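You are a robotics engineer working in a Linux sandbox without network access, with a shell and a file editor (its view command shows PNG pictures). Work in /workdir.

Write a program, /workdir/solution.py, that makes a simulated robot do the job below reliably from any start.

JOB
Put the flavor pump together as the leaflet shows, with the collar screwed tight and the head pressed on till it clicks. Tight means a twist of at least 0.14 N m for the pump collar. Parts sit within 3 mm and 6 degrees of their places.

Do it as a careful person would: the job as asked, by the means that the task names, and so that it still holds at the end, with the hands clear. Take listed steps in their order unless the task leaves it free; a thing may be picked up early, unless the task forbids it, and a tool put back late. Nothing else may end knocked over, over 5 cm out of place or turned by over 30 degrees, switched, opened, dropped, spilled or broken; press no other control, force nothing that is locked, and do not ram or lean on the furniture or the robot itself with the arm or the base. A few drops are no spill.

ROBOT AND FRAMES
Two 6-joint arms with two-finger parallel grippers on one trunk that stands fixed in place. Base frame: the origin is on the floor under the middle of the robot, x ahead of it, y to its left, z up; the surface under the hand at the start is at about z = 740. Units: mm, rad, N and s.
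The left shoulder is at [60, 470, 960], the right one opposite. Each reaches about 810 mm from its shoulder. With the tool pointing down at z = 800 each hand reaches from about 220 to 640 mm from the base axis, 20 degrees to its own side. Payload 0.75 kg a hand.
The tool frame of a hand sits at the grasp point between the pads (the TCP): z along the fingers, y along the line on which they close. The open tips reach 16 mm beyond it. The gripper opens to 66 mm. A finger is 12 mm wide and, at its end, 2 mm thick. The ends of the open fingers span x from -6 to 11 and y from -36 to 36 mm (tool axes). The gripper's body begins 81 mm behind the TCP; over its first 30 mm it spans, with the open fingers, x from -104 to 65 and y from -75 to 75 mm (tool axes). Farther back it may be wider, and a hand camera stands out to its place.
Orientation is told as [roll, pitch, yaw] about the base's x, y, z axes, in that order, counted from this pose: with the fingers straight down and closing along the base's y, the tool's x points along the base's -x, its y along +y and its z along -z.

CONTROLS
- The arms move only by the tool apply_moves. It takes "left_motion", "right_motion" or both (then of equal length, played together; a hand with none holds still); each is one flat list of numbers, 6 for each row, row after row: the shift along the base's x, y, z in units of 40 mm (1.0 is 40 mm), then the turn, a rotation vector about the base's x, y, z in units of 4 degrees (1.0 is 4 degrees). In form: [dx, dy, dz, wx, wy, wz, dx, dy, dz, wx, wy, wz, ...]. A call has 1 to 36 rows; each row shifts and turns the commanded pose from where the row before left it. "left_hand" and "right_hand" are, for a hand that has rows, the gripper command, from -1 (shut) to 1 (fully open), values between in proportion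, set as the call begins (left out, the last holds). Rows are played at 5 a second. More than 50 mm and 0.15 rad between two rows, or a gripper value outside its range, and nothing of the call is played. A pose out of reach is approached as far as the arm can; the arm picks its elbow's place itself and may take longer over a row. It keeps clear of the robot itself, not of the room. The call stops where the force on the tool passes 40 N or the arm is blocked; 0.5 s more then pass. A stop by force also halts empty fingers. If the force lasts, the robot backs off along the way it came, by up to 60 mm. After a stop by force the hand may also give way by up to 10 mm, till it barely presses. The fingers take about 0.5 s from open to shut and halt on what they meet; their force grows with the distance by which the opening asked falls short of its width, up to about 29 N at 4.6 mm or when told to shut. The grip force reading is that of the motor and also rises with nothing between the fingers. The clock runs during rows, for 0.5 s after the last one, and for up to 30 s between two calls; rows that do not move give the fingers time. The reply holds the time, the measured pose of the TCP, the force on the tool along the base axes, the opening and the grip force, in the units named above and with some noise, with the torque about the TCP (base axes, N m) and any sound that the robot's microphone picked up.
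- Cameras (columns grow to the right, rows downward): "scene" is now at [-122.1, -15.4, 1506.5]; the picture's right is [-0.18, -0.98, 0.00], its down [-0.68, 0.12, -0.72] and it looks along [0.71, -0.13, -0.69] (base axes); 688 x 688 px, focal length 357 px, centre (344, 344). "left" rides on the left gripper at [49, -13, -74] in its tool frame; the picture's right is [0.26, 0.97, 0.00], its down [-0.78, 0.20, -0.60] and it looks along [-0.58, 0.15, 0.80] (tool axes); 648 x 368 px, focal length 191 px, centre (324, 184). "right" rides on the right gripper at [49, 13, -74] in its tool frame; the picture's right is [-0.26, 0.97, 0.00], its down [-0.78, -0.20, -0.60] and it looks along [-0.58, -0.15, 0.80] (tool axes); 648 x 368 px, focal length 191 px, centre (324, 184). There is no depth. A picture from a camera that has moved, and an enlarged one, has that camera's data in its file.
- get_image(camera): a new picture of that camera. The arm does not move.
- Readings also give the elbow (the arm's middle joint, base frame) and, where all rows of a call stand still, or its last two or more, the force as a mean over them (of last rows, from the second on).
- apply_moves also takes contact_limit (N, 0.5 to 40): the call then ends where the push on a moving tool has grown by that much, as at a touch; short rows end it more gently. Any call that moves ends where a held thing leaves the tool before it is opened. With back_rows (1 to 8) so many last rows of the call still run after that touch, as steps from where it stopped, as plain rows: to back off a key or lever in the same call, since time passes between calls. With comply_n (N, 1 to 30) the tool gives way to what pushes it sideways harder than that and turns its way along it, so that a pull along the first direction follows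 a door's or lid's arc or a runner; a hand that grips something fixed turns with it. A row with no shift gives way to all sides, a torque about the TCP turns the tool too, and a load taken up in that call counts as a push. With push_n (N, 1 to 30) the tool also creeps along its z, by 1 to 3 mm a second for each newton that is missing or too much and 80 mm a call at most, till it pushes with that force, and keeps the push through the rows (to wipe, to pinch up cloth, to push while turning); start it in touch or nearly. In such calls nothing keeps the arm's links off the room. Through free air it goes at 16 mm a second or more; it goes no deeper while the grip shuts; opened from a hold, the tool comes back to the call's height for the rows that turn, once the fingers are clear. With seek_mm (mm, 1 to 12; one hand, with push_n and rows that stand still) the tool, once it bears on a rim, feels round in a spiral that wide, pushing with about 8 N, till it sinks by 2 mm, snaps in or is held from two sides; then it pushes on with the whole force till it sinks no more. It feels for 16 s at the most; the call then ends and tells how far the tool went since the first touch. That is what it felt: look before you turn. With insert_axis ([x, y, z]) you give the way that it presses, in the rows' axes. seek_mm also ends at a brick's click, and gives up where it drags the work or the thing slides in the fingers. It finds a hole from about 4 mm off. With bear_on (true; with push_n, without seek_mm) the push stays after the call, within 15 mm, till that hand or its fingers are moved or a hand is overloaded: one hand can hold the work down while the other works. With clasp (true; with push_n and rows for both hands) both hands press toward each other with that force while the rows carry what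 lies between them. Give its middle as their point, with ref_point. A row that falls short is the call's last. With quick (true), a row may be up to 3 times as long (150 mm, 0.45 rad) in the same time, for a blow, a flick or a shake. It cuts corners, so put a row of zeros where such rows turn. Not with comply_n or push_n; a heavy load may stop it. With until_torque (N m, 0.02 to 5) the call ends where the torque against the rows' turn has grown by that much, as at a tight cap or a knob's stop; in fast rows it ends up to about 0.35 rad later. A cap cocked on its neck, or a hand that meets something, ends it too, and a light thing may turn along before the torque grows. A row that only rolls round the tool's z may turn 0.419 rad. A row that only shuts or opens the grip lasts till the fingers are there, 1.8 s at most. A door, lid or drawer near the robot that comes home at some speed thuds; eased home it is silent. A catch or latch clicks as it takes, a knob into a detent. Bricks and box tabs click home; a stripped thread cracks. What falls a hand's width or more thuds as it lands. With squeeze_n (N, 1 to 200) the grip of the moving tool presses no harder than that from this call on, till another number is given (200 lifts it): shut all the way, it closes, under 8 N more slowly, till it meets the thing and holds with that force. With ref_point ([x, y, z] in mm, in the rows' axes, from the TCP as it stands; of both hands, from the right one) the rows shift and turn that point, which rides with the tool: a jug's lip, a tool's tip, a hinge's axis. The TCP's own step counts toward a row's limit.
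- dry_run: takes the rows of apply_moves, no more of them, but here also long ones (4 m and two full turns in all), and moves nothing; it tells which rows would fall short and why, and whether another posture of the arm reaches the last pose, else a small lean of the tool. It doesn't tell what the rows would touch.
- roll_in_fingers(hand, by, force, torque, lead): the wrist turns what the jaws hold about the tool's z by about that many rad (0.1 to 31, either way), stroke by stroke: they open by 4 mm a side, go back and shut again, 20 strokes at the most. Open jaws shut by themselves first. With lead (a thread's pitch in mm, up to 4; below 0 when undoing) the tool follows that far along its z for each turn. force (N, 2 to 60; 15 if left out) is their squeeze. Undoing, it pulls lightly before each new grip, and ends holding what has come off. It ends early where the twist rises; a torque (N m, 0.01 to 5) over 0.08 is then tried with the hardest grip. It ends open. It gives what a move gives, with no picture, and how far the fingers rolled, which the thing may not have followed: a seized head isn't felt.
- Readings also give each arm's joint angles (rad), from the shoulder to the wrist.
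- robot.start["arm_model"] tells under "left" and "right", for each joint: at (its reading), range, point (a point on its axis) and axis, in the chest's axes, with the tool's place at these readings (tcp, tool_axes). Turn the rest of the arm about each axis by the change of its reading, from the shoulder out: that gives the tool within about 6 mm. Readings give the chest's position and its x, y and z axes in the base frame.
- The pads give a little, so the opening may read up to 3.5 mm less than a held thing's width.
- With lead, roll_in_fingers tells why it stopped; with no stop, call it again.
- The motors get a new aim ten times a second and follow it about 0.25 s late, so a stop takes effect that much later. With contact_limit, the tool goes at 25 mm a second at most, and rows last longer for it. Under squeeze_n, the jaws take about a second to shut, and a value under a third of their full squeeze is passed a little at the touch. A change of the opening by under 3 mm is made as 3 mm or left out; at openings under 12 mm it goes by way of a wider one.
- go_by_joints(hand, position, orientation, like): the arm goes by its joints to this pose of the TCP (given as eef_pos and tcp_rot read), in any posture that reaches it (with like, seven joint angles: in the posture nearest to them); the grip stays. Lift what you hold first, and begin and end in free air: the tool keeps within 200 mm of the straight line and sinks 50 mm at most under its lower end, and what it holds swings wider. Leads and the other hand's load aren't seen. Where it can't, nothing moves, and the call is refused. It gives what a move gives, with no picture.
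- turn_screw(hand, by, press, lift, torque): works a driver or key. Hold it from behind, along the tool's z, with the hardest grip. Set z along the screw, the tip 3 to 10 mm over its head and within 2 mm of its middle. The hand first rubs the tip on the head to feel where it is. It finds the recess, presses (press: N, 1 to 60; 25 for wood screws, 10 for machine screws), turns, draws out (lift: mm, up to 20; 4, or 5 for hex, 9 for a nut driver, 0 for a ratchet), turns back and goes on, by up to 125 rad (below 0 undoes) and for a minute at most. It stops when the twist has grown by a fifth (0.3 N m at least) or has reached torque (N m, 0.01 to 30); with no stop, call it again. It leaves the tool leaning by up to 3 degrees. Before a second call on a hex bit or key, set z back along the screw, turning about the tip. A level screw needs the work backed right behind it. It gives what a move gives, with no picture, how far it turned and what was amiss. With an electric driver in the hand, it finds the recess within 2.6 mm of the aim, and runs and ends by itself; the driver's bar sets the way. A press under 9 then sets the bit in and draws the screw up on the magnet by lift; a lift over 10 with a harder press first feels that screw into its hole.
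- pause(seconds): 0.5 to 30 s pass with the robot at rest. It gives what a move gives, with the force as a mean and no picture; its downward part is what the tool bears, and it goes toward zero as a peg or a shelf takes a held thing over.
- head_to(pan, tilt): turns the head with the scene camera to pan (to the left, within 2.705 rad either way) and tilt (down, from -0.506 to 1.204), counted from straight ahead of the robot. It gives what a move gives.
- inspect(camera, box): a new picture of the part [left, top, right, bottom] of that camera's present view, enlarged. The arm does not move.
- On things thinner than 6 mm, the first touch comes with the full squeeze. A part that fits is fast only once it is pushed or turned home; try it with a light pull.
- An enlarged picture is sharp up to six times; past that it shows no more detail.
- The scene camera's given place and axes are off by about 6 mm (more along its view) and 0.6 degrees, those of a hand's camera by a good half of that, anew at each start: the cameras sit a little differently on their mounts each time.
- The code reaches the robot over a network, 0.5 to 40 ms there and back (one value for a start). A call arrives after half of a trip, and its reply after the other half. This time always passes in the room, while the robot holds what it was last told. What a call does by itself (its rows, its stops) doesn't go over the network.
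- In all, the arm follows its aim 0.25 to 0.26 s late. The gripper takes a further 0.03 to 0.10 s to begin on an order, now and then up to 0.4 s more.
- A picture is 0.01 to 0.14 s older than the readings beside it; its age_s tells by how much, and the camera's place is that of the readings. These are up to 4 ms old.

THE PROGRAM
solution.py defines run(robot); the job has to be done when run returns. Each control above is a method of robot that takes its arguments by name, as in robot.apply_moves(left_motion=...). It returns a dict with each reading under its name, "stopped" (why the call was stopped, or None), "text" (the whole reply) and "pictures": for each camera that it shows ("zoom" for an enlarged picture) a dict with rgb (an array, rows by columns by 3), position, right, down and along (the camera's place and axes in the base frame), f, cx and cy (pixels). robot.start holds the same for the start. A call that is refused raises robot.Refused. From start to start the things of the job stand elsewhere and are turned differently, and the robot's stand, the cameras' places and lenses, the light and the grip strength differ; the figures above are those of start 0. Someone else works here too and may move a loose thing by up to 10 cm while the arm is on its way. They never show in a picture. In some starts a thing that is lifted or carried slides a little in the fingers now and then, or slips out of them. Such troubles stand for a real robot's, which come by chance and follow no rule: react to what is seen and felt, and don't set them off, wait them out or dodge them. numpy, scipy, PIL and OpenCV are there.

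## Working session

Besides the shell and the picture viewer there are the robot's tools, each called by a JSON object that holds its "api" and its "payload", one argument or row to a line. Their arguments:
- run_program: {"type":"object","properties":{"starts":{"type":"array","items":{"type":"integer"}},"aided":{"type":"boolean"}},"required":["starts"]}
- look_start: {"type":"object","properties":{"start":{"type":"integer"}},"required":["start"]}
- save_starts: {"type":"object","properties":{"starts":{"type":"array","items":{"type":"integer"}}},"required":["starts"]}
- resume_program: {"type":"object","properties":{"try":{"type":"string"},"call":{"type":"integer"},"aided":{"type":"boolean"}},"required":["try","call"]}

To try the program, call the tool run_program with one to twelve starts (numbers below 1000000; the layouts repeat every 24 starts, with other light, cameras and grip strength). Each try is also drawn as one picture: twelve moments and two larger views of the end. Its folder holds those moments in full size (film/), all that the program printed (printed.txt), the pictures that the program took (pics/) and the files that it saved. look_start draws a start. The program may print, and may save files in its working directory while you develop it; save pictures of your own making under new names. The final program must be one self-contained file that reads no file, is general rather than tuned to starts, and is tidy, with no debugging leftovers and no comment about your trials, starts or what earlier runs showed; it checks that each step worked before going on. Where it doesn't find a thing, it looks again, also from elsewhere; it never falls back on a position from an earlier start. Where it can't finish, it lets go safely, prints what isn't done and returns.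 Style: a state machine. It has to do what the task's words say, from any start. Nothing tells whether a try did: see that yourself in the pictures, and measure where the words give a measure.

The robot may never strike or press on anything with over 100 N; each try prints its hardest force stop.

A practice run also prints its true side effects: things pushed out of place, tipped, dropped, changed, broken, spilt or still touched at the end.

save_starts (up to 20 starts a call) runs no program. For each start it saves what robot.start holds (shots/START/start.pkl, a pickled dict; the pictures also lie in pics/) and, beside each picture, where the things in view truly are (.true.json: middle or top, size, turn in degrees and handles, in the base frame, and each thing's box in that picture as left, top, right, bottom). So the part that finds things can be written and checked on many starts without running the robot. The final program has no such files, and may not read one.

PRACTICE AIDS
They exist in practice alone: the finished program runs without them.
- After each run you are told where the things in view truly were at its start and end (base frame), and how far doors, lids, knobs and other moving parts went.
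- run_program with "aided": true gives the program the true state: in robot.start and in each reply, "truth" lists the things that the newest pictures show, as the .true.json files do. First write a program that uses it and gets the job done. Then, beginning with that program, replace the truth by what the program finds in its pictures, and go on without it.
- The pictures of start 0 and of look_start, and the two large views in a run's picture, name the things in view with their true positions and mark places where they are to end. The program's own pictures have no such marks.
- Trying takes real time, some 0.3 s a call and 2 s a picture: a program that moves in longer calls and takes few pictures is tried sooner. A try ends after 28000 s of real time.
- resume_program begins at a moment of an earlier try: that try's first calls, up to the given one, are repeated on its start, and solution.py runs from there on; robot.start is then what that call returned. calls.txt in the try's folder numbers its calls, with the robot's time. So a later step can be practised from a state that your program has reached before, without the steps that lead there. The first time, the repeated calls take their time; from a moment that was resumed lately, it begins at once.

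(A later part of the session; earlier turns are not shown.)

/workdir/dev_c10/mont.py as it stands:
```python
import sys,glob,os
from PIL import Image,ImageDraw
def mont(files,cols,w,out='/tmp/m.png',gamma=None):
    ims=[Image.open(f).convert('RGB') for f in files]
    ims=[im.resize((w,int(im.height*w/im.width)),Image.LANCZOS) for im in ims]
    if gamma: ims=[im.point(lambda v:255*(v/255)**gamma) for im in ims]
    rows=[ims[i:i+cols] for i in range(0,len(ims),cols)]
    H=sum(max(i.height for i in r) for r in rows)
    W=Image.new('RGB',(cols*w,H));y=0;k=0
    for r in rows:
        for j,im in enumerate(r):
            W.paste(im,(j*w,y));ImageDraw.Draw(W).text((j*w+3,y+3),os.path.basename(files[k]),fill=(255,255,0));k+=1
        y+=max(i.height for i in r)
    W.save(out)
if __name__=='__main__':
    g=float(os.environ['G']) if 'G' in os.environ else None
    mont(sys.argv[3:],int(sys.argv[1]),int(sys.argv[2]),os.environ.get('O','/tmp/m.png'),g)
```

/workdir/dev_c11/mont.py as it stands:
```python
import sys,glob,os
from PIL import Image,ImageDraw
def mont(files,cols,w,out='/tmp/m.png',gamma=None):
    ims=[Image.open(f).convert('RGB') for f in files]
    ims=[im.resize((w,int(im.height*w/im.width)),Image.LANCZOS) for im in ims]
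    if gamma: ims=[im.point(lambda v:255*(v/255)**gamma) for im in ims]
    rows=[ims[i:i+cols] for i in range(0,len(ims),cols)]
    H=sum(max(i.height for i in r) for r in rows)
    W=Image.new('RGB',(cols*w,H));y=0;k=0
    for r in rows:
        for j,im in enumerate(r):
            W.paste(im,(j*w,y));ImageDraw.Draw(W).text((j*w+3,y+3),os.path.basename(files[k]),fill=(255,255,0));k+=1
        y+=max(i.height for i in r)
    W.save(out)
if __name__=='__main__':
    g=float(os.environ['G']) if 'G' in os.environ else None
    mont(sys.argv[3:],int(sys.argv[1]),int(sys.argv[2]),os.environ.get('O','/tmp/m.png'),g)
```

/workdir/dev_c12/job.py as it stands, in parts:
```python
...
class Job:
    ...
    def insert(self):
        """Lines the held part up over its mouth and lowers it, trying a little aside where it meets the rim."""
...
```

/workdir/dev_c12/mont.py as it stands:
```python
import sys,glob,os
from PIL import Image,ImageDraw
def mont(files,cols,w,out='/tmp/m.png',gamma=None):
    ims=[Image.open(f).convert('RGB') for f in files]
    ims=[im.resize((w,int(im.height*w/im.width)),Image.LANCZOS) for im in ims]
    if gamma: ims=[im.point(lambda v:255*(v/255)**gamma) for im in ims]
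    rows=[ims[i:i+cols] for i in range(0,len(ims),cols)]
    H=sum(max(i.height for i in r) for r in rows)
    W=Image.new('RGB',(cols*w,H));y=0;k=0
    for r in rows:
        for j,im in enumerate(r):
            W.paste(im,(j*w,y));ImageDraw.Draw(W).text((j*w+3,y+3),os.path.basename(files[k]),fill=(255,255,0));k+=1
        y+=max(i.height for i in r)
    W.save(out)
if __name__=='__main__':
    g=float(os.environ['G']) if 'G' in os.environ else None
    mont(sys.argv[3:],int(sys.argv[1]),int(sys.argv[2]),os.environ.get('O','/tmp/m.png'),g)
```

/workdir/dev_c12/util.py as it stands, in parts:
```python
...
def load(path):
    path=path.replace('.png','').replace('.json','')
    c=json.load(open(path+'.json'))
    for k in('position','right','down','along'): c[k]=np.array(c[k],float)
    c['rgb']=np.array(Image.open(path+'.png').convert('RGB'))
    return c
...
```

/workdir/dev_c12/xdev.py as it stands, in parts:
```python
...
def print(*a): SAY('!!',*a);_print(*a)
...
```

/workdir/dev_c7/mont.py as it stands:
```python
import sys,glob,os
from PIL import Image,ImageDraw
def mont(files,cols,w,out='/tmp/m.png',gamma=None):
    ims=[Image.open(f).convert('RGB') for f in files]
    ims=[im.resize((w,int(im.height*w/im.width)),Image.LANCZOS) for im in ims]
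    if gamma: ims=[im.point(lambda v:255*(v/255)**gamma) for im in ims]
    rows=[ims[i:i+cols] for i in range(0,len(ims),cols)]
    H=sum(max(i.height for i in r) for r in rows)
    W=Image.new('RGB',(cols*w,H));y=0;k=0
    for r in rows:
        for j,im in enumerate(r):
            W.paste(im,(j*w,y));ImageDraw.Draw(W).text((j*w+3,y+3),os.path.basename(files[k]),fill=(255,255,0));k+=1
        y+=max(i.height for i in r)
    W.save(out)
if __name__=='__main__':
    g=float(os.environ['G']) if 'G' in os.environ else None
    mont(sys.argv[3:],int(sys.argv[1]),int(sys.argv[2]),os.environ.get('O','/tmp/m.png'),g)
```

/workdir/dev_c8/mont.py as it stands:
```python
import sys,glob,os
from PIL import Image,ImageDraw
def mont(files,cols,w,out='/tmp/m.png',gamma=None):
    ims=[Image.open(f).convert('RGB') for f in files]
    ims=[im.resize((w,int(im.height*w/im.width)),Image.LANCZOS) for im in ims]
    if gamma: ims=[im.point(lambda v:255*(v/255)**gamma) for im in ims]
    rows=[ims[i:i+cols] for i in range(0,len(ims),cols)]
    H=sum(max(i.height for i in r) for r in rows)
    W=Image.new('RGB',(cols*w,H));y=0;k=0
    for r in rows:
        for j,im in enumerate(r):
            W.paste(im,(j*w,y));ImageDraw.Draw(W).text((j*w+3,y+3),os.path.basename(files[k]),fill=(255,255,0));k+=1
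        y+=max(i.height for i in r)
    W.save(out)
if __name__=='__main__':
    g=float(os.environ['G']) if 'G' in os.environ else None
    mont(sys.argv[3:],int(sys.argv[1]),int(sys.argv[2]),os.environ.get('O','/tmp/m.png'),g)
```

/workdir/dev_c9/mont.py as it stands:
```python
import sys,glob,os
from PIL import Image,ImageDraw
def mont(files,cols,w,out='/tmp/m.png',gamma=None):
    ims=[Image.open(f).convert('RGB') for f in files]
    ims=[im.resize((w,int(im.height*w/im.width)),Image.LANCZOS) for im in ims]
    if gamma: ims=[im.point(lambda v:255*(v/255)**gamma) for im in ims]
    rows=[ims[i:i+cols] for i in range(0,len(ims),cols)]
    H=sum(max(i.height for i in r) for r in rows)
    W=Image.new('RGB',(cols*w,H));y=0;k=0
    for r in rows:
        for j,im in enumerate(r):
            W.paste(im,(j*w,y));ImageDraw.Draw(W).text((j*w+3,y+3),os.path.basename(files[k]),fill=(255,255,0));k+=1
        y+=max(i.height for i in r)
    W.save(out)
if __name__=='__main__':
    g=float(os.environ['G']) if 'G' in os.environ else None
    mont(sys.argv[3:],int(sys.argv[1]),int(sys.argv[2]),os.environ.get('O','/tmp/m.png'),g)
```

{"api": "run_program", "payload": {
  "starts": [494,495,497,498,500,501,502,490,489,481],
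  "aided": false
}}

```text
start 494: the program ran to its end; ended at 1448 s after 972 calls; force stops 0; side effects: none; picture: runs/058_start494/film.png
truly, at the start (base frame, mm): pump stand middle [502.0, -38.0, 755.0], turned -106.0 degrees; square pump jar middle [649.0, 126.0, 792.0], turned -103.0 degrees; pump barrel middle [562.0, -246.0, 801.0], turned -74.0 degrees; return spring middle [576.0, -294.0, 781.0], turned -74.0 degrees; pump plunger middle [588.0, -338.0, 800.0], turned -74.0 degrees; dose ring middle [531.0, -146.0, 747.0], turned -71.0 degrees; dosing cup middle [357.0, 106.0, 766.0], turned -88.0 degrees; pump collar middle [438.0, 250.0, 757.0], turned -65.0 degrees; pump head middle [416.0, -203.0, 754.0], turned -17.0 degrees; drying block middle [581.0, -314.0, 757.0], turned -74.0 degrees
truly, at the end (base frame, mm): pump stand middle [502.0, -38.0, 755.0], turned -106.0 degrees; square pump jar middle [542.0, -50.0, 800.0], turned -108.0 degrees; pump barrel middle [543.0, -50.0, 814.0], turned -100.0 degrees; return spring middle [543.0, -50.0, 830.0], turned -3.0 degrees; pump plunger middle [543.0, -50.0, 886.0], turned -93.0 degrees; dose ring middle [543.0, -50.0, 880.0], turned -87.0 degrees; dosing cup middle [469.0, -28.0, 786.0], turned -111.0 degrees; pump collar middle [542.0, -50.0, 856.0], turned -180.0 degrees; pump head middle [510.0, -42.0, 922.0], turned -104.0 degrees; hub cap middle [468.0, 445.0, 748.0], turned -90.0 degrees; wing nut middle [463.0, 515.0, 750.0], turned -20.0 degrees; crank grip middle [543.0, 460.0, 760.0], turned -90.0 degrees; wing nut middle [463.0, 590.0, 750.0], turned -70.0 degrees; drying block middle [579.0, -315.0, 757.0], turned -74.0 degrees; churn crank middle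 [545.0, 562.0, 754.0], turned -85.0 degrees; churn bridge middle [628.0, 515.0, 746.0], turned -93.0 degrees
The pump is put together.

start 495: the program ran to its end; ended at 1342 s after 942 calls; force stops 0; side effects: none; picture: runs/058_start495/film.png
truly, at the start (base frame, mm): pump stand middle [469.0, -55.0, 755.0], turned -119.0 degrees; square pump jar middle [608.0, 92.0, 792.0], turned -75.0 degrees; pump barrel middle [599.0, -232.0, 801.0], turned -71.0 degrees; return spring middle [616.0, -279.0, 781.0], turned -71.0 degrees; pump plunger middle [631.0, -322.0, 800.0], turned -71.0 degrees; dose ring middle [436.0, -193.0, 747.0], turned -106.0 degrees; dosing cup middle [423.0, 170.0, 766.0], turned -68.0 degrees; pump collar middle [530.0, 105.0, 757.0], turned -89.0 degrees; pump head middle [406.0, -326.0, 754.0], turned -43.0 degrees; drying block middle [622.0, -298.0, 757.0], turned -71.0 degrees
truly, at the end (base frame, mm): pump stand middle [469.0, -55.0, 755.0], turned -119.0 degrees; square pump jar middle [507.0, -75.0, 800.0], turned -120.0 degrees; pump barrel middle [507.0, -75.0, 814.0], turned -82.0 degrees; return spring middle [507.0, -75.0, 830.0], turned -26.0 degrees; pump plunger middle [507.0, -75.0, 886.0], turned -68.0 degrees; dose ring middle [507.0, -75.0, 880.0], turned -156.0 degrees; dosing cup middle [439.0, -39.0, 786.0], turned -128.0 degrees; pump collar middle [507.0, -75.0, 856.0], turned -36.0 degrees; pump head middle [477.0, -59.0, 922.0], turned -118.0 degrees; hub cap middle [468.0, 445.0, 748.0], turned -90.0 degrees; wing nut middle [463.0, 515.0, 750.0], turned -20.0 degrees; crank grip middle [543.0, 460.0, 760.0], turned -90.0 degrees; wing nut middle [463.0, 590.0, 750.0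], turned -70.0 degrees; churn crank middle [545.0, 562.0, 754.0], turned -85.0 degrees; drying block middle [622.0, -300.0, 757.0], turned -70.0 degrees; churn bridge middle [628.0, 515.0, 746.0], turned -93.0 degrees
The pump is put together.

start 497: the program ran to its end; ended at 1523 s after 1002 calls; force stops 0; side effects: none; picture: runs/058_start497/film.png
truly, at the start (base frame, mm): pump stand middle [549.0, -56.0, 755.0], turned -74.0 degrees; square pump jar middle [618.0, 139.0, 792.0], turned -86.0 degrees; pump barrel middle [605.0, -244.0, 801.0], turned -98.0 degrees; valve ball middle [584.0, -383.0, 776.0], turned -98.0 degrees; return spring middle [597.0, -294.0, 781.0], turned -98.0 degrees; pump plunger middle [591.0, -338.0, 800.0], turned -98.0 degrees; dose ring middle [381.0, -149.0, 747.0], turned -64.0 degrees; dosing cup middle [411.0, 168.0, 766.0], turned -128.0 degrees; pump collar middle [518.0, 149.0, 757.0], turned -87.0 degrees; pump head middle [495.0, -281.0, 754.0], turned 23.0 degrees; drying block middle [594.0, -313.0, 757.0], turned -98.0 degrees; flavor pump leaflet middle [786.0, 73.0, 873.0], turned -85.0 degrees
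truly, at the end (base frame, mm): pump stand middle [550.0, -56.0, 755.0], turned -74.0 degrees; square pump jar middle [590.0, -44.0, 800.0], turned -75.0 degrees; pump barrel middle [590.0, -44.0, 814.0], turned -156.0 degrees; return spring middle [589.0, -44.0, 830.0], turned -27.0 degrees; pump plunger middle [589.0, -44.0, 886.0], turned -137.0 degrees; dose ring middle [589.0, -43.0, 880.0], turned -150.0 degrees; dosing cup middle [517.0, -65.0, 786.0], turned -31.0 degrees; pump collar middle [590.0, -44.0, 856.0], turned -113.0 degrees; pump head middle [557.0, -53.0, 922.0], turned -73.0 degrees; hub cap middle [468.0, 445.0, 748.0], turned -90.0 degrees; wing nut middle [463.0, 515.0, 750.0], turned -20.0 degrees; crank grip middle [543.0, 460.0, 760.0], turned -90.0 degrees; wing nut middle [463.0, 590.0, 750.0], turned -70.0 degrees; drying block middle [594.0, -315.0, 757.0], turned -97.0 degrees; churn crank middle [545.0, 562.0, 754.0], turned -85.0 degrees; churn bridge middle [628.0, 515.0, 746.0], turned -93.0 degrees
The pump is put together.

start 498: the program ran to its end; ended at 2248 s after 1333 calls; force stops 0; side effects: none; picture: runs/058_start498/film.png
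truly, at the start (base frame, mm): pump stand middle [546.0, -65.0, 755.0], turned -69.0 degrees; square pump jar middle [620.0, 86.0, 792.0], turned -60.0 degrees; pump barrel middle [605.0, -222.0, 801.0], turned -73.0 degrees; return spring middle [619.0, -270.0, 781.0], turned -73.0 degrees; pump plunger middle [632.0, -313.0, 800.0], turned -73.0 degrees; dose ring middle [524.0, -230.0, 747.0], turned -125.0 degrees; dosing cup middle [476.0, 111.0, 766.0], turned -124.0 degrees; pump collar middle [518.0, 194.0, 757.0], turned -112.0 degrees; pump head middle [529.0, -329.0, 754.0], turned 4.0 degrees; drying block middle [624.0, -289.0, 757.0], turned -73.0 degrees
truly, at the end (base frame, mm): pump stand middle [546.0, -65.0, 755.0], turned -69.0 degrees; square pump jar middle [585.0, -50.0, 800.0], turned 20.0 degrees; pump barrel middle [585.0, -50.0, 814.0], turned -110.0 degrees; pump plunger middle [585.0, -50.0, 886.0], turned -75.0 degrees; dose ring middle [585.0, -50.0, 881.0], turned -38.0 degrees; dosing cup middle [513.0, -78.0, 786.0], turned -42.0 degrees; pump collar middle [585.0, -50.0, 856.0], turned 162.0 degrees; pump head middle [554.0, -61.0, 923.0], turned -70.0 degrees; hub cap middle [468.0, 445.0, 748.0], turned -90.0 degrees; wing nut middle [463.0, 515.0, 750.0], turned -20.0 degrees; crank grip middle [543.0, 460.0, 760.0], turned -90.0 degrees; wing nut middle [463.0, 590.0, 750.0], turned -70.0 degrees; churn crank middle [545.0, 562.0, 754.0], turned -85.0 degrees; drying block middle [624.0, -291.0, 757.0], turned -73.0 degrees; churn bridge middle [628.0, 515.0, 746.0], turned -93.0 degrees; churn tub middle [513.0, 750.0, 828.0], turned -90.0 degrees
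Setback: the head isn't in its place
The pump is put together.

start 500: the program ran to its end; ended at 1677 s after 1122 calls; force stops 0; side effects: none; picture: runs/058_start500/film.png
truly, at the start (base frame, mm): pump stand middle [544.0, -81.0, 755.0], turned -89.0 degrees; square pump jar middle [617.0, 70.0, 792.0], turned -118.0 degrees; pump barrel middle [593.0, -185.0, 801.0], turned -102.0 degrees; valve ball middle [563.0, -322.0, 776.0], turned -102.0 degrees; return spring middle [582.0, -234.0, 781.0], turned -102.0 degrees; pump plunger middle [573.0, -278.0, 800.0], turned -102.0 degrees; dose ring middle [384.0, -101.0, 747.0], turned -97.0 degrees; dosing cup middle [408.0, 10.0, 766.0], turned -113.0 degrees; pump collar middle [547.0, 188.0, 757.0], turned -60.0 degrees; pump head middle [460.0, -350.0, 754.0], turned -22.0 degrees; drying block middle [578.0, -254.0, 757.0], turned -102.0 degrees
truly, at the end (base frame, mm): pump stand middle [544.0, -81.0, 755.0], turned -89.0 degrees; square pump jar middle [586.0, -81.0, 800.0], turned 179.0 degrees; pump barrel middle [586.0, -81.0, 814.0], turned -100.0 degrees; pump plunger middle [585.0, -80.0, 886.0], turned -122.0 degrees; dose ring middle [586.0, -80.0, 880.0], turned -26.0 degrees; dosing cup middle [509.0, -81.0, 786.0], turned -123.0 degrees; pump collar middle [586.0, -81.0, 856.0], turned -52.0 degrees; pump head middle [552.0, -81.0, 922.0], turned -89.0 degrees; hub cap middle [468.0, 445.0, 748.0], turned -90.0 degrees; wing nut middle [463.0, 515.0, 750.0], turned -20.0 degrees; crank grip middle [543.0, 460.0, 760.0], turned -90.0 degrees; wing nut middle [463.0, 590.0, 750.0], turned -70.0 degrees; churn crank middle [545.0, 562.0, 754.0], turned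 -85.0 degrees; drying block middle [578.0, -254.0, 757.0], turned -102.0 degrees; churn bridge middle [628.0, 515.0, 746.0], turned -93.0 degrees
Setback: the jar isn't where it was
The pump is put together.

start 501: the program ran to its end; ended at 1531 s after 1017 calls; force stops 0; side effects: none; picture: runs/058_start501/film.png
truly, at the start (base frame, mm): pump stand middle [539.0, -81.0, 755.0], turned -82.0 degrees; square pump jar middle [534.0, 62.0, 792.0], turned -57.0 degrees; pump barrel middle [588.0, -194.0, 801.0], turned -100.0 degrees; return spring middle [579.0, -243.0, 781.0], turned -100.0 degrees; pump plunger middle [571.0, -287.0, 800.0], turned -100.0 degrees; dose ring middle [422.0, -184.0, 747.0], turned -126.0 degrees; dosing cup middle [383.0, 133.0, 766.0], turned -110.0 degrees; pump collar middle [500.0, 152.0, 757.0], turned -111.0 degrees; pump head middle [412.0, -319.0, 754.0], turned -31.0 degrees; drying block middle [575.0, -263.0, 757.0], turned -100.0 degrees
truly, at the end (base frame, mm): pump stand middle [539.0, -81.0, 755.0], turned -82.0 degrees; square pump jar middle [580.0, -75.0, 800.0], turned -83.0 degrees; pump barrel middle [580.0, -75.0, 814.0], turned -83.0 degrees; return spring middle [581.0, -74.0, 830.0], turned -49.0 degrees; pump plunger middle [580.0, -74.0, 886.0], turned -36.0 degrees; dose ring middle [580.0, -74.0, 880.0], turned -48.0 degrees; dosing cup middle [505.0, -85.0, 786.0], turned -165.0 degrees; pump collar middle [580.0, -75.0, 856.0], turned -104.0 degrees; pump head middle [546.0, -79.0, 922.0], turned -82.0 degrees; hub cap middle [468.0, 445.0, 748.0], turned -90.0 degrees; wing nut middle [463.0, 515.0, 750.0], turned -20.0 degrees; crank grip middle [543.0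, 460.0, 760.0], turned -90.0 degrees; wing nut middle [463.0, 590.0, 750.0], turned -70.0 degrees; drying block middle [575.0, -265.0, 757.0], turned -99.0 degrees; churn crank middle [545.0, 562.0, 754.0], turned -85.0 degrees; churn bridge middle [628.0, 515.0, 746.0], turned -93.0 degrees
The pump is put together.

start 502: the program ran to its end; ended at 1545 s after 1071 calls; force stops 0; side effects: none; picture: runs/058_start502/film.png
truly, at the start (base frame, mm): pump stand middle [533.0, -89.0, 755.0], turned -86.0 degrees; square pump jar middle [597.0, 105.0, 792.0], turned -66.0 degrees; pump barrel middle [608.0, -236.0, 801.0], turned -107.0 degrees; return spring middle [594.0, -283.0, 781.0], turned -107.0 degrees; pump plunger middle [580.0, -326.0, 800.0], turned -107.0 degrees; dose ring middle [403.0, -145.0, 747.0], turned -91.0 degrees; dosing cup middle [502.0, 135.0, 766.0], turned -101.0 degrees; pump collar middle [589.0, 239.0, 757.0], turned -113.0 degrees; pump head middle [441.0, -303.0, 754.0], turned -38.0 degrees; drying block middle [588.0, -302.0, 757.0], turned -107.0 degrees
truly, at the end (base frame, mm): pump stand middle [533.0, -90.0, 755.0], turned -87.0 degrees; square pump jar middle [575.0, -88.0, 800.0], turned -88.0 degrees; pump barrel middle [575.0, -87.0, 814.0], turned -117.0 degrees; return spring middle [575.0, -86.0, 830.0], turned -54.0 degrees; pump plunger middle [574.0, -87.0, 886.0], turned -139.0 degrees; dose ring middle [575.0, -87.0, 880.0], turned -26.0 degrees; dosing cup middle [499.0, -92.0, 786.0], turned -166.0 degrees; pump collar middle [575.0, -88.0, 856.0], turned 161.0 degrees; pump head middle [541.0, -89.0, 922.0], turned -87.0 degrees; hub cap middle [468.0, 445.0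, 748.0], turned -90.0 degrees; wing nut middle [463.0, 515.0, 750.0], turned -20.0 degrees; crank grip middle [543.0, 460.0, 760.0], turned -90.0 degrees; wing nut middle [463.0, 590.0, 750.0], turned -70.0 degrees; drying block middle [587.0, -302.0, 757.0], turned -107.0 degrees; churn crank middle [545.0, 562.0, 754.0], turned -85.0 degrees; churn bridge middle [628.0, 515.0, 746.0], turned -93.0 degrees
The pump is put together.

start 490: the program ran to its end; ended at 1375 s after 948 calls; force stops 0; side effects: none; picture: runs/058_start490/film.png
truly, at the start (base frame, mm): pump stand middle [477.0, -46.0, 755.0], turned -91.0 degrees; square pump jar middle [641.0, 66.0, 792.0], turned -74.0 degrees; pump barrel middle [673.0, -198.0, 801.0], turned -118.0 degrees; return spring middle [649.0, -242.0, 781.0], turned -118.0 degrees; pump plunger middle [629.0, -282.0, 800.0], turned -118.0 degrees; dose ring middle [523.0, -166.0, 747.0], turned -71.0 degrees; dosing cup middle [445.0, 143.0, 766.0], turned -93.0 degrees; pump collar middle [503.0, 237.0, 757.0], turned -114.0 degrees; pump head middle [358.0, -239.0, 754.0], turned -40.0 degrees; drying block middle [640.0, -260.0, 757.0], turned -118.0 degrees
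truly, at the end (base frame, mm): pump stand middle [477.0, -46.0, 755.0], turned -91.0 degrees; square pump jar middle [520.0, -47.0, 800.0], turned -92.0 degrees; pump barrel middle [520.0, -47.0, 814.0], turned -90.0 degrees; return spring middle [519.0, -46.0, 830.0], turned -24.0 degrees; pump plunger middle [519.0, -46.0, 886.0], turned -128.0 degrees; dose ring middle [520.0, -46.0, 880.0], turned -113.0 degrees; dosing cup middle [443.0, -46.0, 786.0], turned -145.0 degrees; pump collar middle [520.0, -47.0, 856.0], turned -66.0 degrees; pump head middle [485.0, -45.0, 922.0], turned -91.0 degrees; hub cap middle [468.0, 445.0, 748.0], turned -90.0 degrees; wing nut middle [463.0, 515.0, 750.0], turned -20.0 degrees; crank grip middle [543.0, 460.0, 760.0], turned -90.0 degrees; wing nut middle [463.0, 590.0, 750.0], turned -70.0 degrees; churn crank middle [545.0, 562.0, 754.0], turned -85.0 degrees; churn bridge middle [628.0, 515.0, 746.0], turned -93.0 degrees; drying block middle [641.0, -259.0, 757.0], turned -118.0 degrees
The pump is put together.

start 489: the program ran to its end; ended at 1551 s after 1017 calls; force stops 0; side effects: none; picture: runs/058_start489/film.png
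truly, at the start (base frame, mm): pump stand middle [569.0, -60.0, 755.0], turned -82.0 degrees; square pump jar middle [477.0, 62.0, 792.0], turned -99.0 degrees; pump barrel middle [563.0, -200.0, 801.0], turned -81.0 degrees; valve ball middle [584.0, -338.0, 776.0], turned -81.0 degrees; return spring middle [570.0, -249.0, 781.0], turned -81.0 degrees; pump plunger middle [577.0, -294.0, 800.0], turned -81.0 degrees; dose ring middle [468.0, -157.0, 747.0], turned -127.0 degrees; dosing cup middle [381.0, 34.0, 766.0], turned -68.0 degrees; pump collar middle [573.0, 93.0, 757.0], turned -125.0 degrees; pump head middle [491.0, -357.0, 754.0], turned 5.0 degrees; drying block middle [573.0, -269.0, 757.0], turned -81.0 degrees
truly, at the end (base frame, mm): pump stand middle [569.0, -60.0, 755.0], turned -82.0 degrees; square pump jar middle [611.0, -54.0, 800.0], turned -84.0 degrees; pump barrel middle [610.0, -54.0, 814.0], turned -44.0 degrees; pump plunger middle [610.0, -54.0, 886.0], turned -15.0 degrees; dose ring middle [610.0, -53.0, 880.0], turned -58.0 degrees; dosing cup middle [535.0, -64.0, 786.0], turned -68.0 degrees; pump collar middle [611.0, -54.0, 856.0], turned -58.0 degrees; pump head middle [577.0, -59.0, 923.0], turned -82.0 degrees; hub cap middle [468.0, 445.0, 748.0], turned -90.0 degrees; wing nut middle [463.0, 515.0, 750.0], turned -20.0 degrees; crank grip middle [543.0, 460.0, 760.0], turned -90.0 degrees; wing nut middle [463.0, 590.0, 750.0], turned -70.0 degrees; drying block middle [573.0, -270.0, 757.0], turned -81.0 degrees; churn crank middle [545.0, 562.0, 754.0], turned -85.0 degrees; churn bridge middle [628.0, 515.0, 746.0], turned -93.0 degrees
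The pump is put together.

start 481: the program ran to its end; ended at 1420 s after 961 calls; force stops 0; side effects: none; picture: runs/058_start481/film.png
truly, at the start (base frame, mm): pump stand middle [500.0, -46.0, 755.0], turned -112.0 degrees; square pump jar middle [580.0, 109.0, 792.0], turned -79.0 degrees; pump barrel middle [572.0, -201.0, 801.0], turned -59.0 degrees; return spring middle [598.0, -244.0, 781.0], turned -59.0 degrees; pump plunger middle [621.0, -282.0, 800.0], turned -59.0 degrees; dose ring middle [347.0, -132.0, 747.0], turned -117.0 degrees; dosing cup middle [490.0, 105.0, 766.0], turned -90.0 degrees; pump collar middle [547.0, 199.0, 757.0], turned -126.0 degrees; pump head middle [419.0, -275.0, 754.0], turned 6.0 degrees; drying block middle [608.0, -261.0, 757.0], turned -59.0 degrees
truly, at the end (base frame, mm): pump stand middle [500.0, -46.0, 755.0], turned -112.0 degrees; square pump jar middle [539.0, -62.0, 800.0], turned -113.0 degrees; pump barrel middle [539.0, -62.0, 814.0], turned 0.0 degrees; pump plunger middle [539.0, -61.0, 886.0], turned -3.0 degrees; dose ring middle [539.0, -61.0, 880.0], turned 162.0 degrees; dosing cup middle [468.0, -34.0, 786.0], turned -152.0 degrees; pump collar middle [539.0, -62.0, 856.0], turned -89.0 degrees; pump head middle [507.0, -49.0, 922.0], turned -112.0 degrees; hub cap middle [468.0, 445.0, 748.0], turned -90.0 degrees; wing nut middle [463.0, 515.0, 750.0], turned -20.0 degrees; crank grip middle [543.0, 460.0, 760.0], turned -90.0 degrees; wing nut middle [463.0, 590.0, 750.0], turned -70.0 degrees; churn crank middle [545.0, 562.0, 754.0], turned -85.0 degrees; drying block middle [607.0, -263.0, 757.0], turned -59.0 degrees; churn bridge middle [628.0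, 515.0, 746.0], turned -93.0 degrees
The pump is put together.
```

```bash
cd /workdir; cat > /tmp/ends.py <<'E'
import numpy as np
E={494:[(502,-38,-106),(542,-50,800,-108),(543,-50,814),(543,-50,886),(543,-50,880),(469,-28,786),(542,-50,856),(510,-42,922,-104)],
495:[(469,-55,-119),(507,-75,800,-120),(507,-75,814),(507,-75,886),(507,-75,880),(439,-39,786),(507,-75,856),(477,-59,922,-118)],
497:[(550,-56,-74),(590,-44,800,-75),(590,-44,814),(589,-44,886),(589,-43,880),(517,-65,786),(590,-44,856),(557,-53,922,-73)],
498:[(546,-65,-69),(585,-50,800,20),(585,-50,814),(585,-50,886),(585,-50,881),(513,-78,786),(585,-50,856),(554,-61,923,-70)],
500:[(544,-81,-89),(586,-81,800,179),(586,-81,814),(585,-80,886),(586,-80,880),(509,-81,786),(586,-81,856),(552,-81,922,-89)],
501:[(539,-81,-82),(580,-75,800,-83),(580,-75,814),(580,-74,886),(580,-74,880),(505,-85,786),(580,-75,856),(546,-79,922,-82)],
502:[(533,-90,-87),(575,-88,800,-88),(575,-87,814),(574,-87,886),(575,-87,880),(499,-92,786),(575,-88,856),(541,-89,922,-87)],
490:[(477,-46,-91),(520,-47,800,-92),(520,-47,814),(519,-46,886),(520,-46,880),(443,-46,786),(520,-47,856),(485,-45,922,-91)],
489:[(569,-60,-82),(611,-54,800,-84),(610,-54,814),(610,-54,886),(610,-53,880),(535,-64,786),(611,-54,856),(577,-59,923,-82)],
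481:[(500,-46,-112),(539,-62,800,-113),(539,-62,814),(539,-61,886),(539,-61,880),(468,-34,786),(539,-62,856),(507,-49,922,-112)]}
N=dict(jar=(0,42,800),barrel=(0,42,814),plunger=(0,42,886),ring=(0,42,880),cup=(0,-34.7,786),collar=(0,42,856),head=(0,9,923))
for s,e in E.items():
    x,y,a=e[0];c,n=np.cos(np.radians(a)),np.sin(np.radians(a));R=np.array([[c,n],[-n,c]])
    print(s,' '.join(f"{k} {np.linalg.norm(np.append(R@(np.array(p[:2])-[x,y]),p[2])-v):.1f}" for (k,v),p in zip(N.items(),e[1:])),'| jar yaw',(e[1][3]-a+45)%90-45,'head yaw',e[7][3]-a)
E
python3 /tmp/ends.py
cat > /tmp/peer.py <<'E'
import glob,json,os,sys,numpy as np
sys.path.insert(0,'dev');from mont import mont
P={494:(542,-50),495:(507,-75),497:(590,-44),498:(585,-50),500:(586,-81),501:(580,-75),502:(575,-88),490:(520,-47),489:(611,-54),481:(539,-62)}
out=[]
for s,p in P.items():
    c=[]
    for f in sorted(glob.glob(f'runs/058_start{s}/pics/*_zoom.json'),key=lambda f:int(os.path.basename(f).split('_')[0])):
        j=json.load(open(f));pos=np.array(j.get('position') or j.get('pos'))
        if np.hypot(*(pos[:2]-p))<28 and pos[2]<1100 and 250<int(os.path.basename(f).split('_')[0])<560: c.append(f.replace('.json','.png'))
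    print(s,[os.path.basename(f)[:3] for f in c]);out+=c[:3]+c[-1:]*(3-len(c[:3]))
mont(out,6,260,'/tmp/mpeer.png',0.8)
E
python3 /tmp/peer.py; ls runs/058_start498/pics/*.png | sed 's/.*\///;s/.png//' | sort -n | tail -75 | tr '\n' ' '
```

```text
494 jar 0.6 barrel 0.8 plunger 0.8 ring 0.8 cup 0.6 collar 0.6 head 1.9 | jar yaw -2 head yaw 2
495 jar 1.3 barrel 1.3 plunger 1.3 ring 1.3 cup 0.9 collar 1.3 head 1.1 | jar yaw -1 head yaw 1
497 jar 0.6 barrel 0.6 plunger 1.4 ring 2.0 cup 0.7 collar 0.6 head 2.0 | jar yaw -1 head yaw 1
498 jar 0.2 barrel 0.2 plunger 0.2 ring 1.0 cup 0.8 collar 0.2 head 0.9 | jar yaw -1 head yaw -1
500 jar 0.7 barrel 0.7 plunger 1.0 ring 0.3 cup 0.7 collar 0.7 head 1.4 | jar yaw -2 head yaw 0
501 jar 0.6 barrel 0.6 plunger 1.3 ring 1.3 cup 0.9 collar 0.6 head 2.3 | jar yaw -1 head yaw 0
502 jar 0.2 barrel 0.8 plunger 1.2 ring 0.8 cup 0.7 collar 0.2 head 1.5 | jar yaw -1 head yaw 0
490 jar 1.0 barrel 1.0 plunger 0.7 ring 1.2 cup 0.9 collar 1.0 head 1.8 | jar yaw -1 head yaw 0
489 jar 0.4 barrel 0.6 plunger 0.6 ring 1.3 cup 0.9 collar 0.4 head 0.9 | jar yaw -2 head yaw 0
481 jar 0.3 barrel 0.3 plunger 0.7 ring 0.7 cup 1.0 collar 0.3 head 1.7 | jar yaw -1 head yaw 0
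494 ['299', '371']
495 ['303', '389']
497 ['311', '376']
498 ['350', '438']
500 ['404', '477']
501 ['299', '390']
502 ['359', '433']
490 ['290', '382']
489 ['303', '375']
481 ['288', '371']
928_zoom 929_zoom 939_zoom 940_zoom 974_zoom 975_zoom 978_zoom 979_zoom 980_zoom 985_zoom 989_zoom 1006_left 1007_zoom 1011_zoom 1012_zoom 1029_zoom 1030_zoom 1034_zoom 1035_zoom 1036_zoom 1041_right 1044_right 1073_zoom 1074_zoom 1078_zoom 1079_zoom 1127_zoom 1128_zoom 1133_zoom 1134_zoom 1135_zoom 1139_zoom 1142_zoom 1145_zoom 1150_zoom 1153_zoom 1156_zoom 1162_zoom 1165_zoom 1193_zoom 1204_zoom 1205_zoom 1206_zoom 1210_zoom 1213_zoom 1216_zoom 1221_zoom 1224_zoom 1227_zoom 1231_zoom 1234_zoom 1248_zoom 1259_zoom 1260_zoom 1261_zoom 1266_zoom 1269_zoom 1272_zoom 1276_zoom 1279_zoom 1282_zoom 1287_zoom 1290_zoom 1305_left 1317_zoom 1318_zoom 1319_zoom 1324_right 1327_right 1360_zoom 1361_zoom 1365_zoom 1366_zoom 1397_zoom 1398_zoom 
```

View /tmp/mpeer.png

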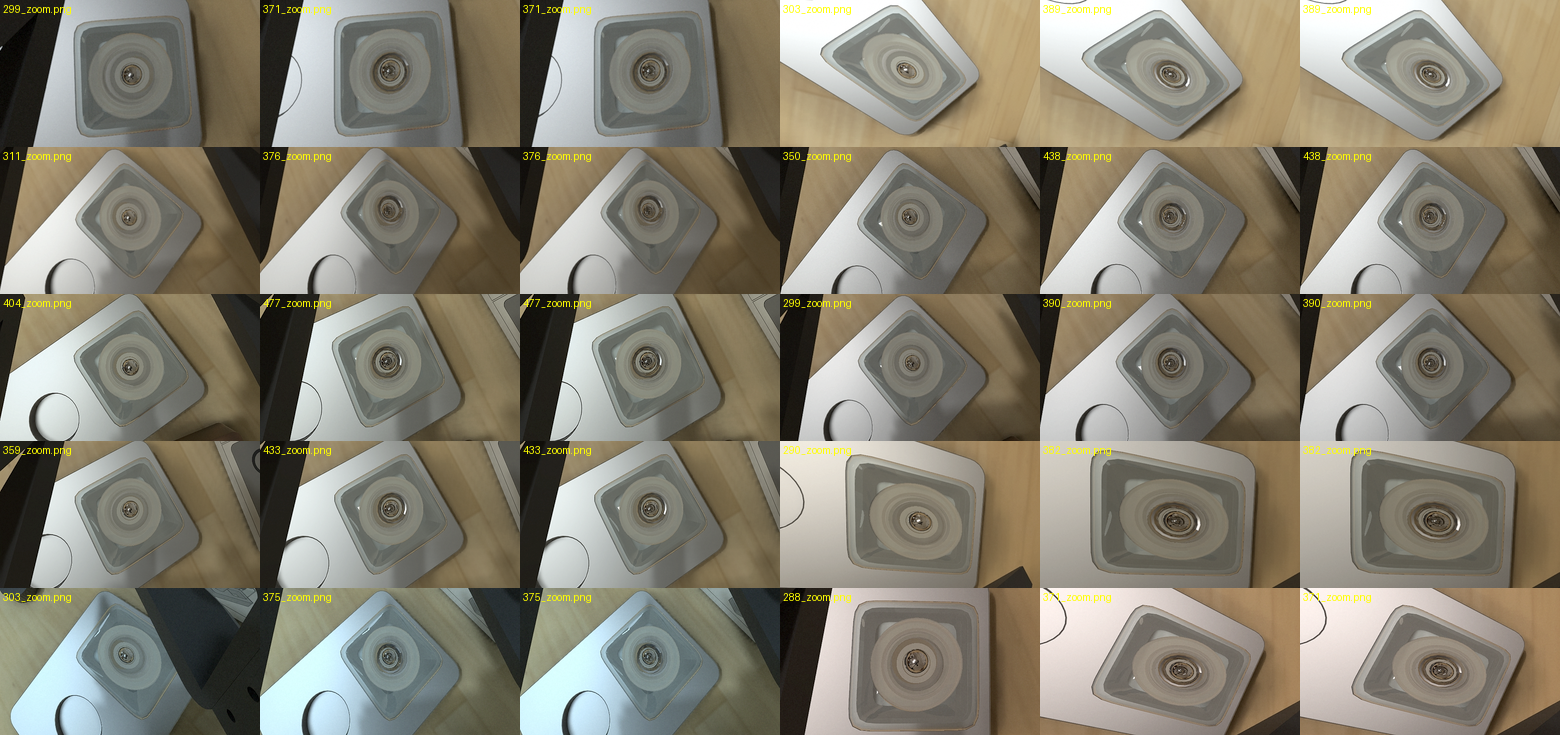

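```bash
cd /workdir/runs/058_start498/pics; G=0.7 O=/tmp/m498.png python3 ../../../dev/mont.py 4 370 1073_zoom.png 1074_zoom.png 1078_zoom.png 1079_zoom.png 1127_zoom.png 1128_zoom.png 1133_zoom.png 1134_zoom.png 1165_zoom.png 1248_zoom.png 1365_zoom.png 1397_zoom.png; sed -n '1020,1075p' ../calls.txt | awk '{printf "%s:%s:%s ", $1, int($2), substr($4,1,5)} END {print ""}'; cd /workdir; for s in 494 495 497 498 500 501 502 490 489 481; do ls runs/058_start$s/pics/*.png | sed 's/.*\///' | sort -n | tail -1 | sed "s|^|runs/058_start$s/pics/|"; done > /tmp/l.txt; ls runs/058_start500/pics/*.png | sed 's/.*\///;s/.png//' | sort -n | sed -n '18,34p' | tr '\n' ' '; G=0.7 O=/tmp/mend.png python3 dev/mont.py 4 370 $(cat /tmp/l.txt)
```

```text
1020:1567:apply 1021:1568:apply 1022:1569:apply 1023:1570:apply 1024:1571:apply 1025:1572:apply 1026:1572:apply 1027:1573:apply 1028:1574:apply 1029:1575:apply 1030:1576:apply 1031:1577:apply 1032:1578:apply 1033:1579:apply 1034:1580:apply 1035:1581:apply 1036:1582:apply 1037:1583:apply 1038:1584:apply 1039:1585:apply 1040:1586:apply 1041:1587:apply 1042:1588:apply 1043:1588:apply 1044:1589:apply 1045:1590:apply 1046:1591:apply 1047:1592:apply 1048:1593:apply 1049:1594:apply 1050:1595:apply 1051:1596:apply 1052:1597:apply 1053:1598:apply 1054:1599:apply 1055:1600:apply 1056:1601:apply 1057:1602:apply 1058:1603:apply 1059:1604:apply 1060:1606:apply 1061:1608:apply 1062:1610:apply 1063:1612:apply 1064:1613:apply 1065:1615:apply 1066:1615:inspe 1067:1615:inspe 1068:1616:go_by 1069:1617:go_by 1070:1622:apply 1071:1627:apply 1072:1627:inspe 1073:1627:inspe 1074:1627:inspe 1075:1635:apply 
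038_zoom 040_zoom 041_zoom 042_zoom 043_zoom 044_zoom 049_zoom 054_zoom 055_zoom 056_zoom 060_zoom 064_zoom 068_zoom 073_zoom 077_zoom 080_zoom 084_zoom 
```

View /tmp/m498.png

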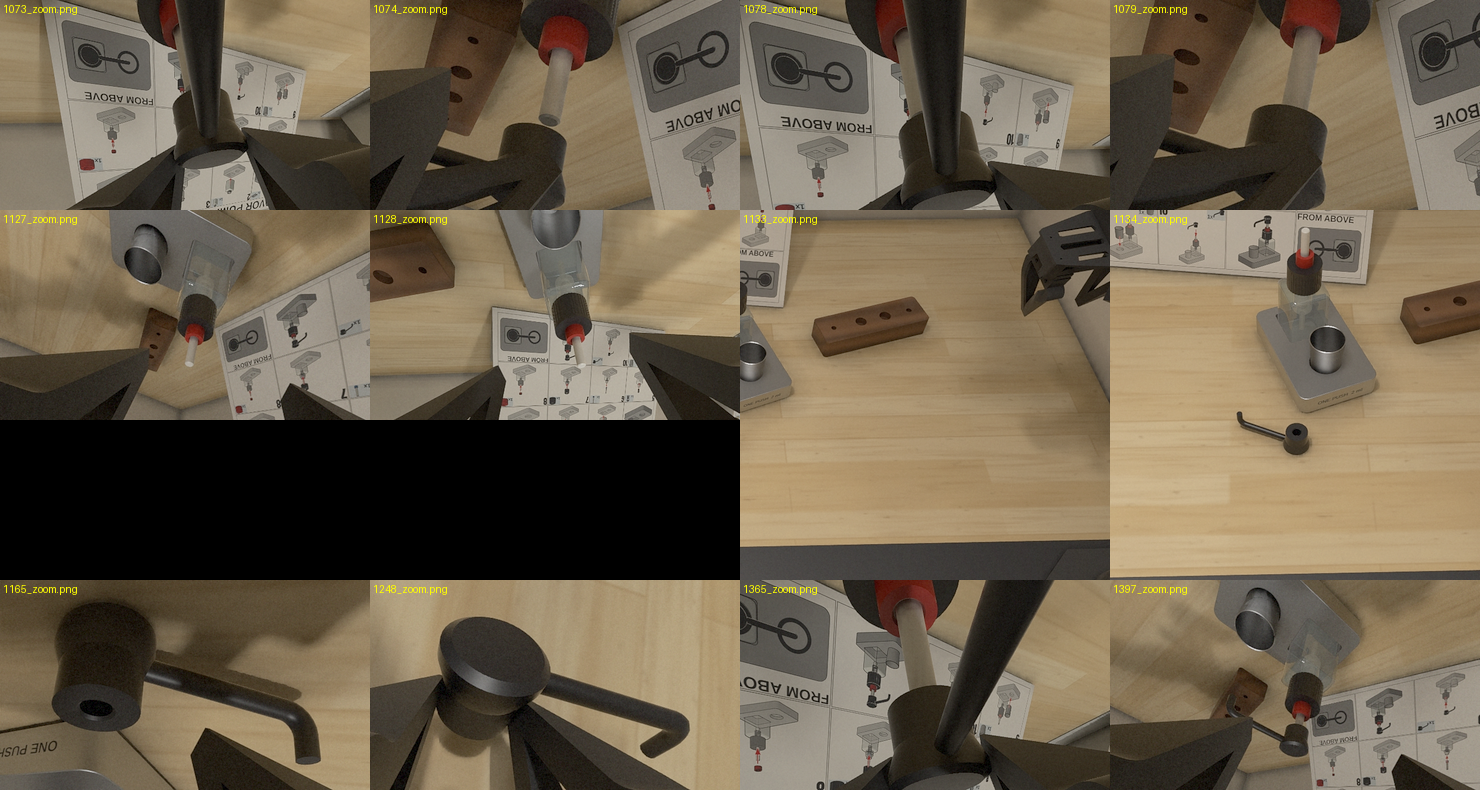

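View /tmp/mend.png

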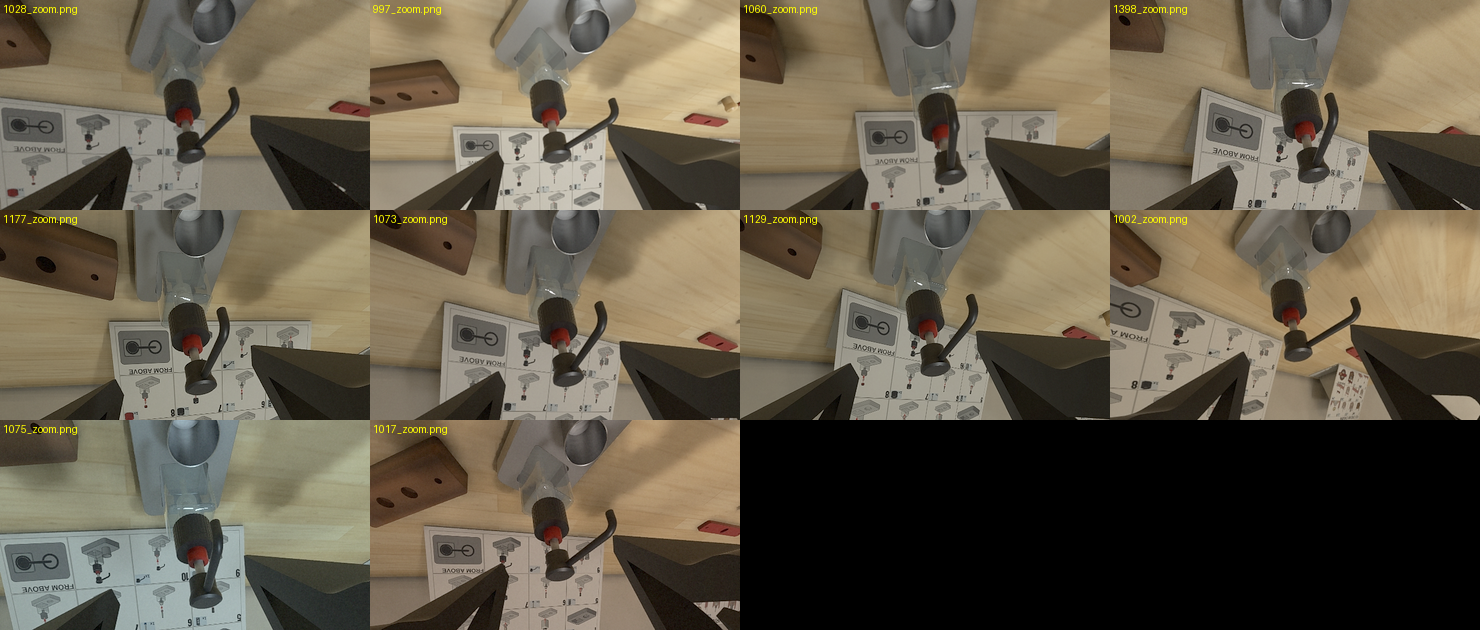

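```bash
cd /workdir; cat > solution.py <<'E'
def run(robot):
    print(robot.start["text"][:900])
    for camera in ("left", "right"):
        r = robot.get_image(camera=camera)
        print([(t["name"], t["centre"], t["yaw"], t["tilt"]) for t in r["truth"] if t["name"] in ("pump head", "pump plunger", "square pump jar")])
E
cd runs/058_start500/pics; G=0.8 O=/tmp/m500.png python3 ../../../dev/mont.py 4 330 042_zoom.png 049_zoom.png 055_zoom.png 060_zoom.png
```

```text
(no output)
```

{"api": "resume_program", "payload": {
  "try": "058_start498",
  "call": 1059,
  "aided": true
}}

```text
start 498: the program ran to its end; ended at 1605 s after 2 calls; force stops 0; side effects: pu ring is still touched; pu head is still touched; picture: runs/059_start498/film.png
truly, at the start (base frame, mm): pump stand middle [546.0, -65.0, 755.0], turned -69.0 degrees; square pump jar middle [620.0, 86.0, 792.0], turned -60.0 degrees; pump barrel middle [605.0, -222.0, 801.0], turned -73.0 degrees; return spring middle [619.0, -270.0, 781.0], turned -73.0 degrees; pump plunger middle [632.0, -313.0, 800.0], turned -73.0 degrees; dose ring middle [524.0, -230.0, 747.0], turned -125.0 degrees; dosing cup middle [476.0, 111.0, 766.0], turned -124.0 degrees; pump collar middle [518.0, 194.0, 757.0], turned -112.0 degrees; pump head middle [529.0, -329.0, 754.0], turned 4.0 degrees; drying block middle [624.0, -289.0, 757.0], turned -73.0 degrees
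truly, at the end (base frame, mm): pump stand middle [546.0, -65.0, 755.0], turned -69.0 degrees; square pump jar middle [585.0, -50.0, 800.0], turned 20.0 degrees; pump barrel middle [585.0, -50.0, 814.0], turned -110.0 degrees; pump plunger middle [585.0, -52.0, 886.0], turned -78.0 degrees; dose ring middle [585.0, -52.0, 881.0], turned -38.0 degrees; dosing cup middle [513.0, -78.0, 786.0], turned -42.0 degrees; pump collar middle [585.0, -50.0, 856.0], turned 162.0 degrees; pump head middle [546.0, -63.0, 926.0], turned -74.0 degrees; flavor pump leaflet middle [809.0, 48.0, 873.0], turned -97.0 degrees; drying block middle [624.0, -291.0, 757.0], turned -73.0 degrees
clock: 1604.6
left_eef_pos: [525.6, 76.0, 1020.5]
left_tcp_rot: [0.014, -0.617, -1.026]
left_wrist_force: [0.3, -0.6, 0.2]
left_torque: [0.02, 0.0, -0.02]
left_finger_gap: 62.4
left_grasp_force: 0.2
left_joint angles: [0.634, 0.52, 0.0, 1.075, 0.253, 0.977, -0.469]
left_elbow: [222.2, 351.0, 1191.0]
right_eef_pos: [576.6, -49.6, 908.7]
right_tcp_rot: [0.079, -0.759, 0.442]
right_wrist_force: [-1.3, -1.3, 26.4]
right_torque: [-0.29, -0.28, -0.03]
right_finger_gap: 22.4
right_grasp_force: 26.5
right_joint angles: [0.716, 0.726, 0.0, 1.154, -0.223, 0.517, 0.393]
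right_elbow: [244.0, -310.1, 1145.0]
right joints allow a turn about the tool's z of: [2.618, -3.491]
chest position: [-0.4, -0.0, 959.8]
chest axes: [[1.0, 0.0, 0.0006], [0.0, 1.0, -0.0001], [-0.0006, 0.0001, 1.0]]
head pan, tilt: [-0.014, 0.998]
[('square pump jar', [585.0, -50.0, 800.0], 20.0, 0), ('pump plunger', [585.0, -52.0, 886.0], -78.0, 5), ('pump head', [546.0, -63.0, 926.0], -74.0, 17)]
[('square pump jar', [585.0, -50.0, 800.0], 20.0, 0), ('pump plunger', [585.0, -52.0, 886.0], -78.0, 5), ('pump head', [546.0, -63.0, 926.0], -74.0, 17)]
```

```bash
cd /workdir; cp cand_058.py solution.py; ls runs/059_start498/pics; G=0.7 O=/tmp/m059.png python3 dev/mont.py 2 760 $(ls runs/059_start498/pics/*.png | grep -v scene | tail -2)
```

```text
1122_left.json
1122_left.png
1123_right.json
1123_right.png
```

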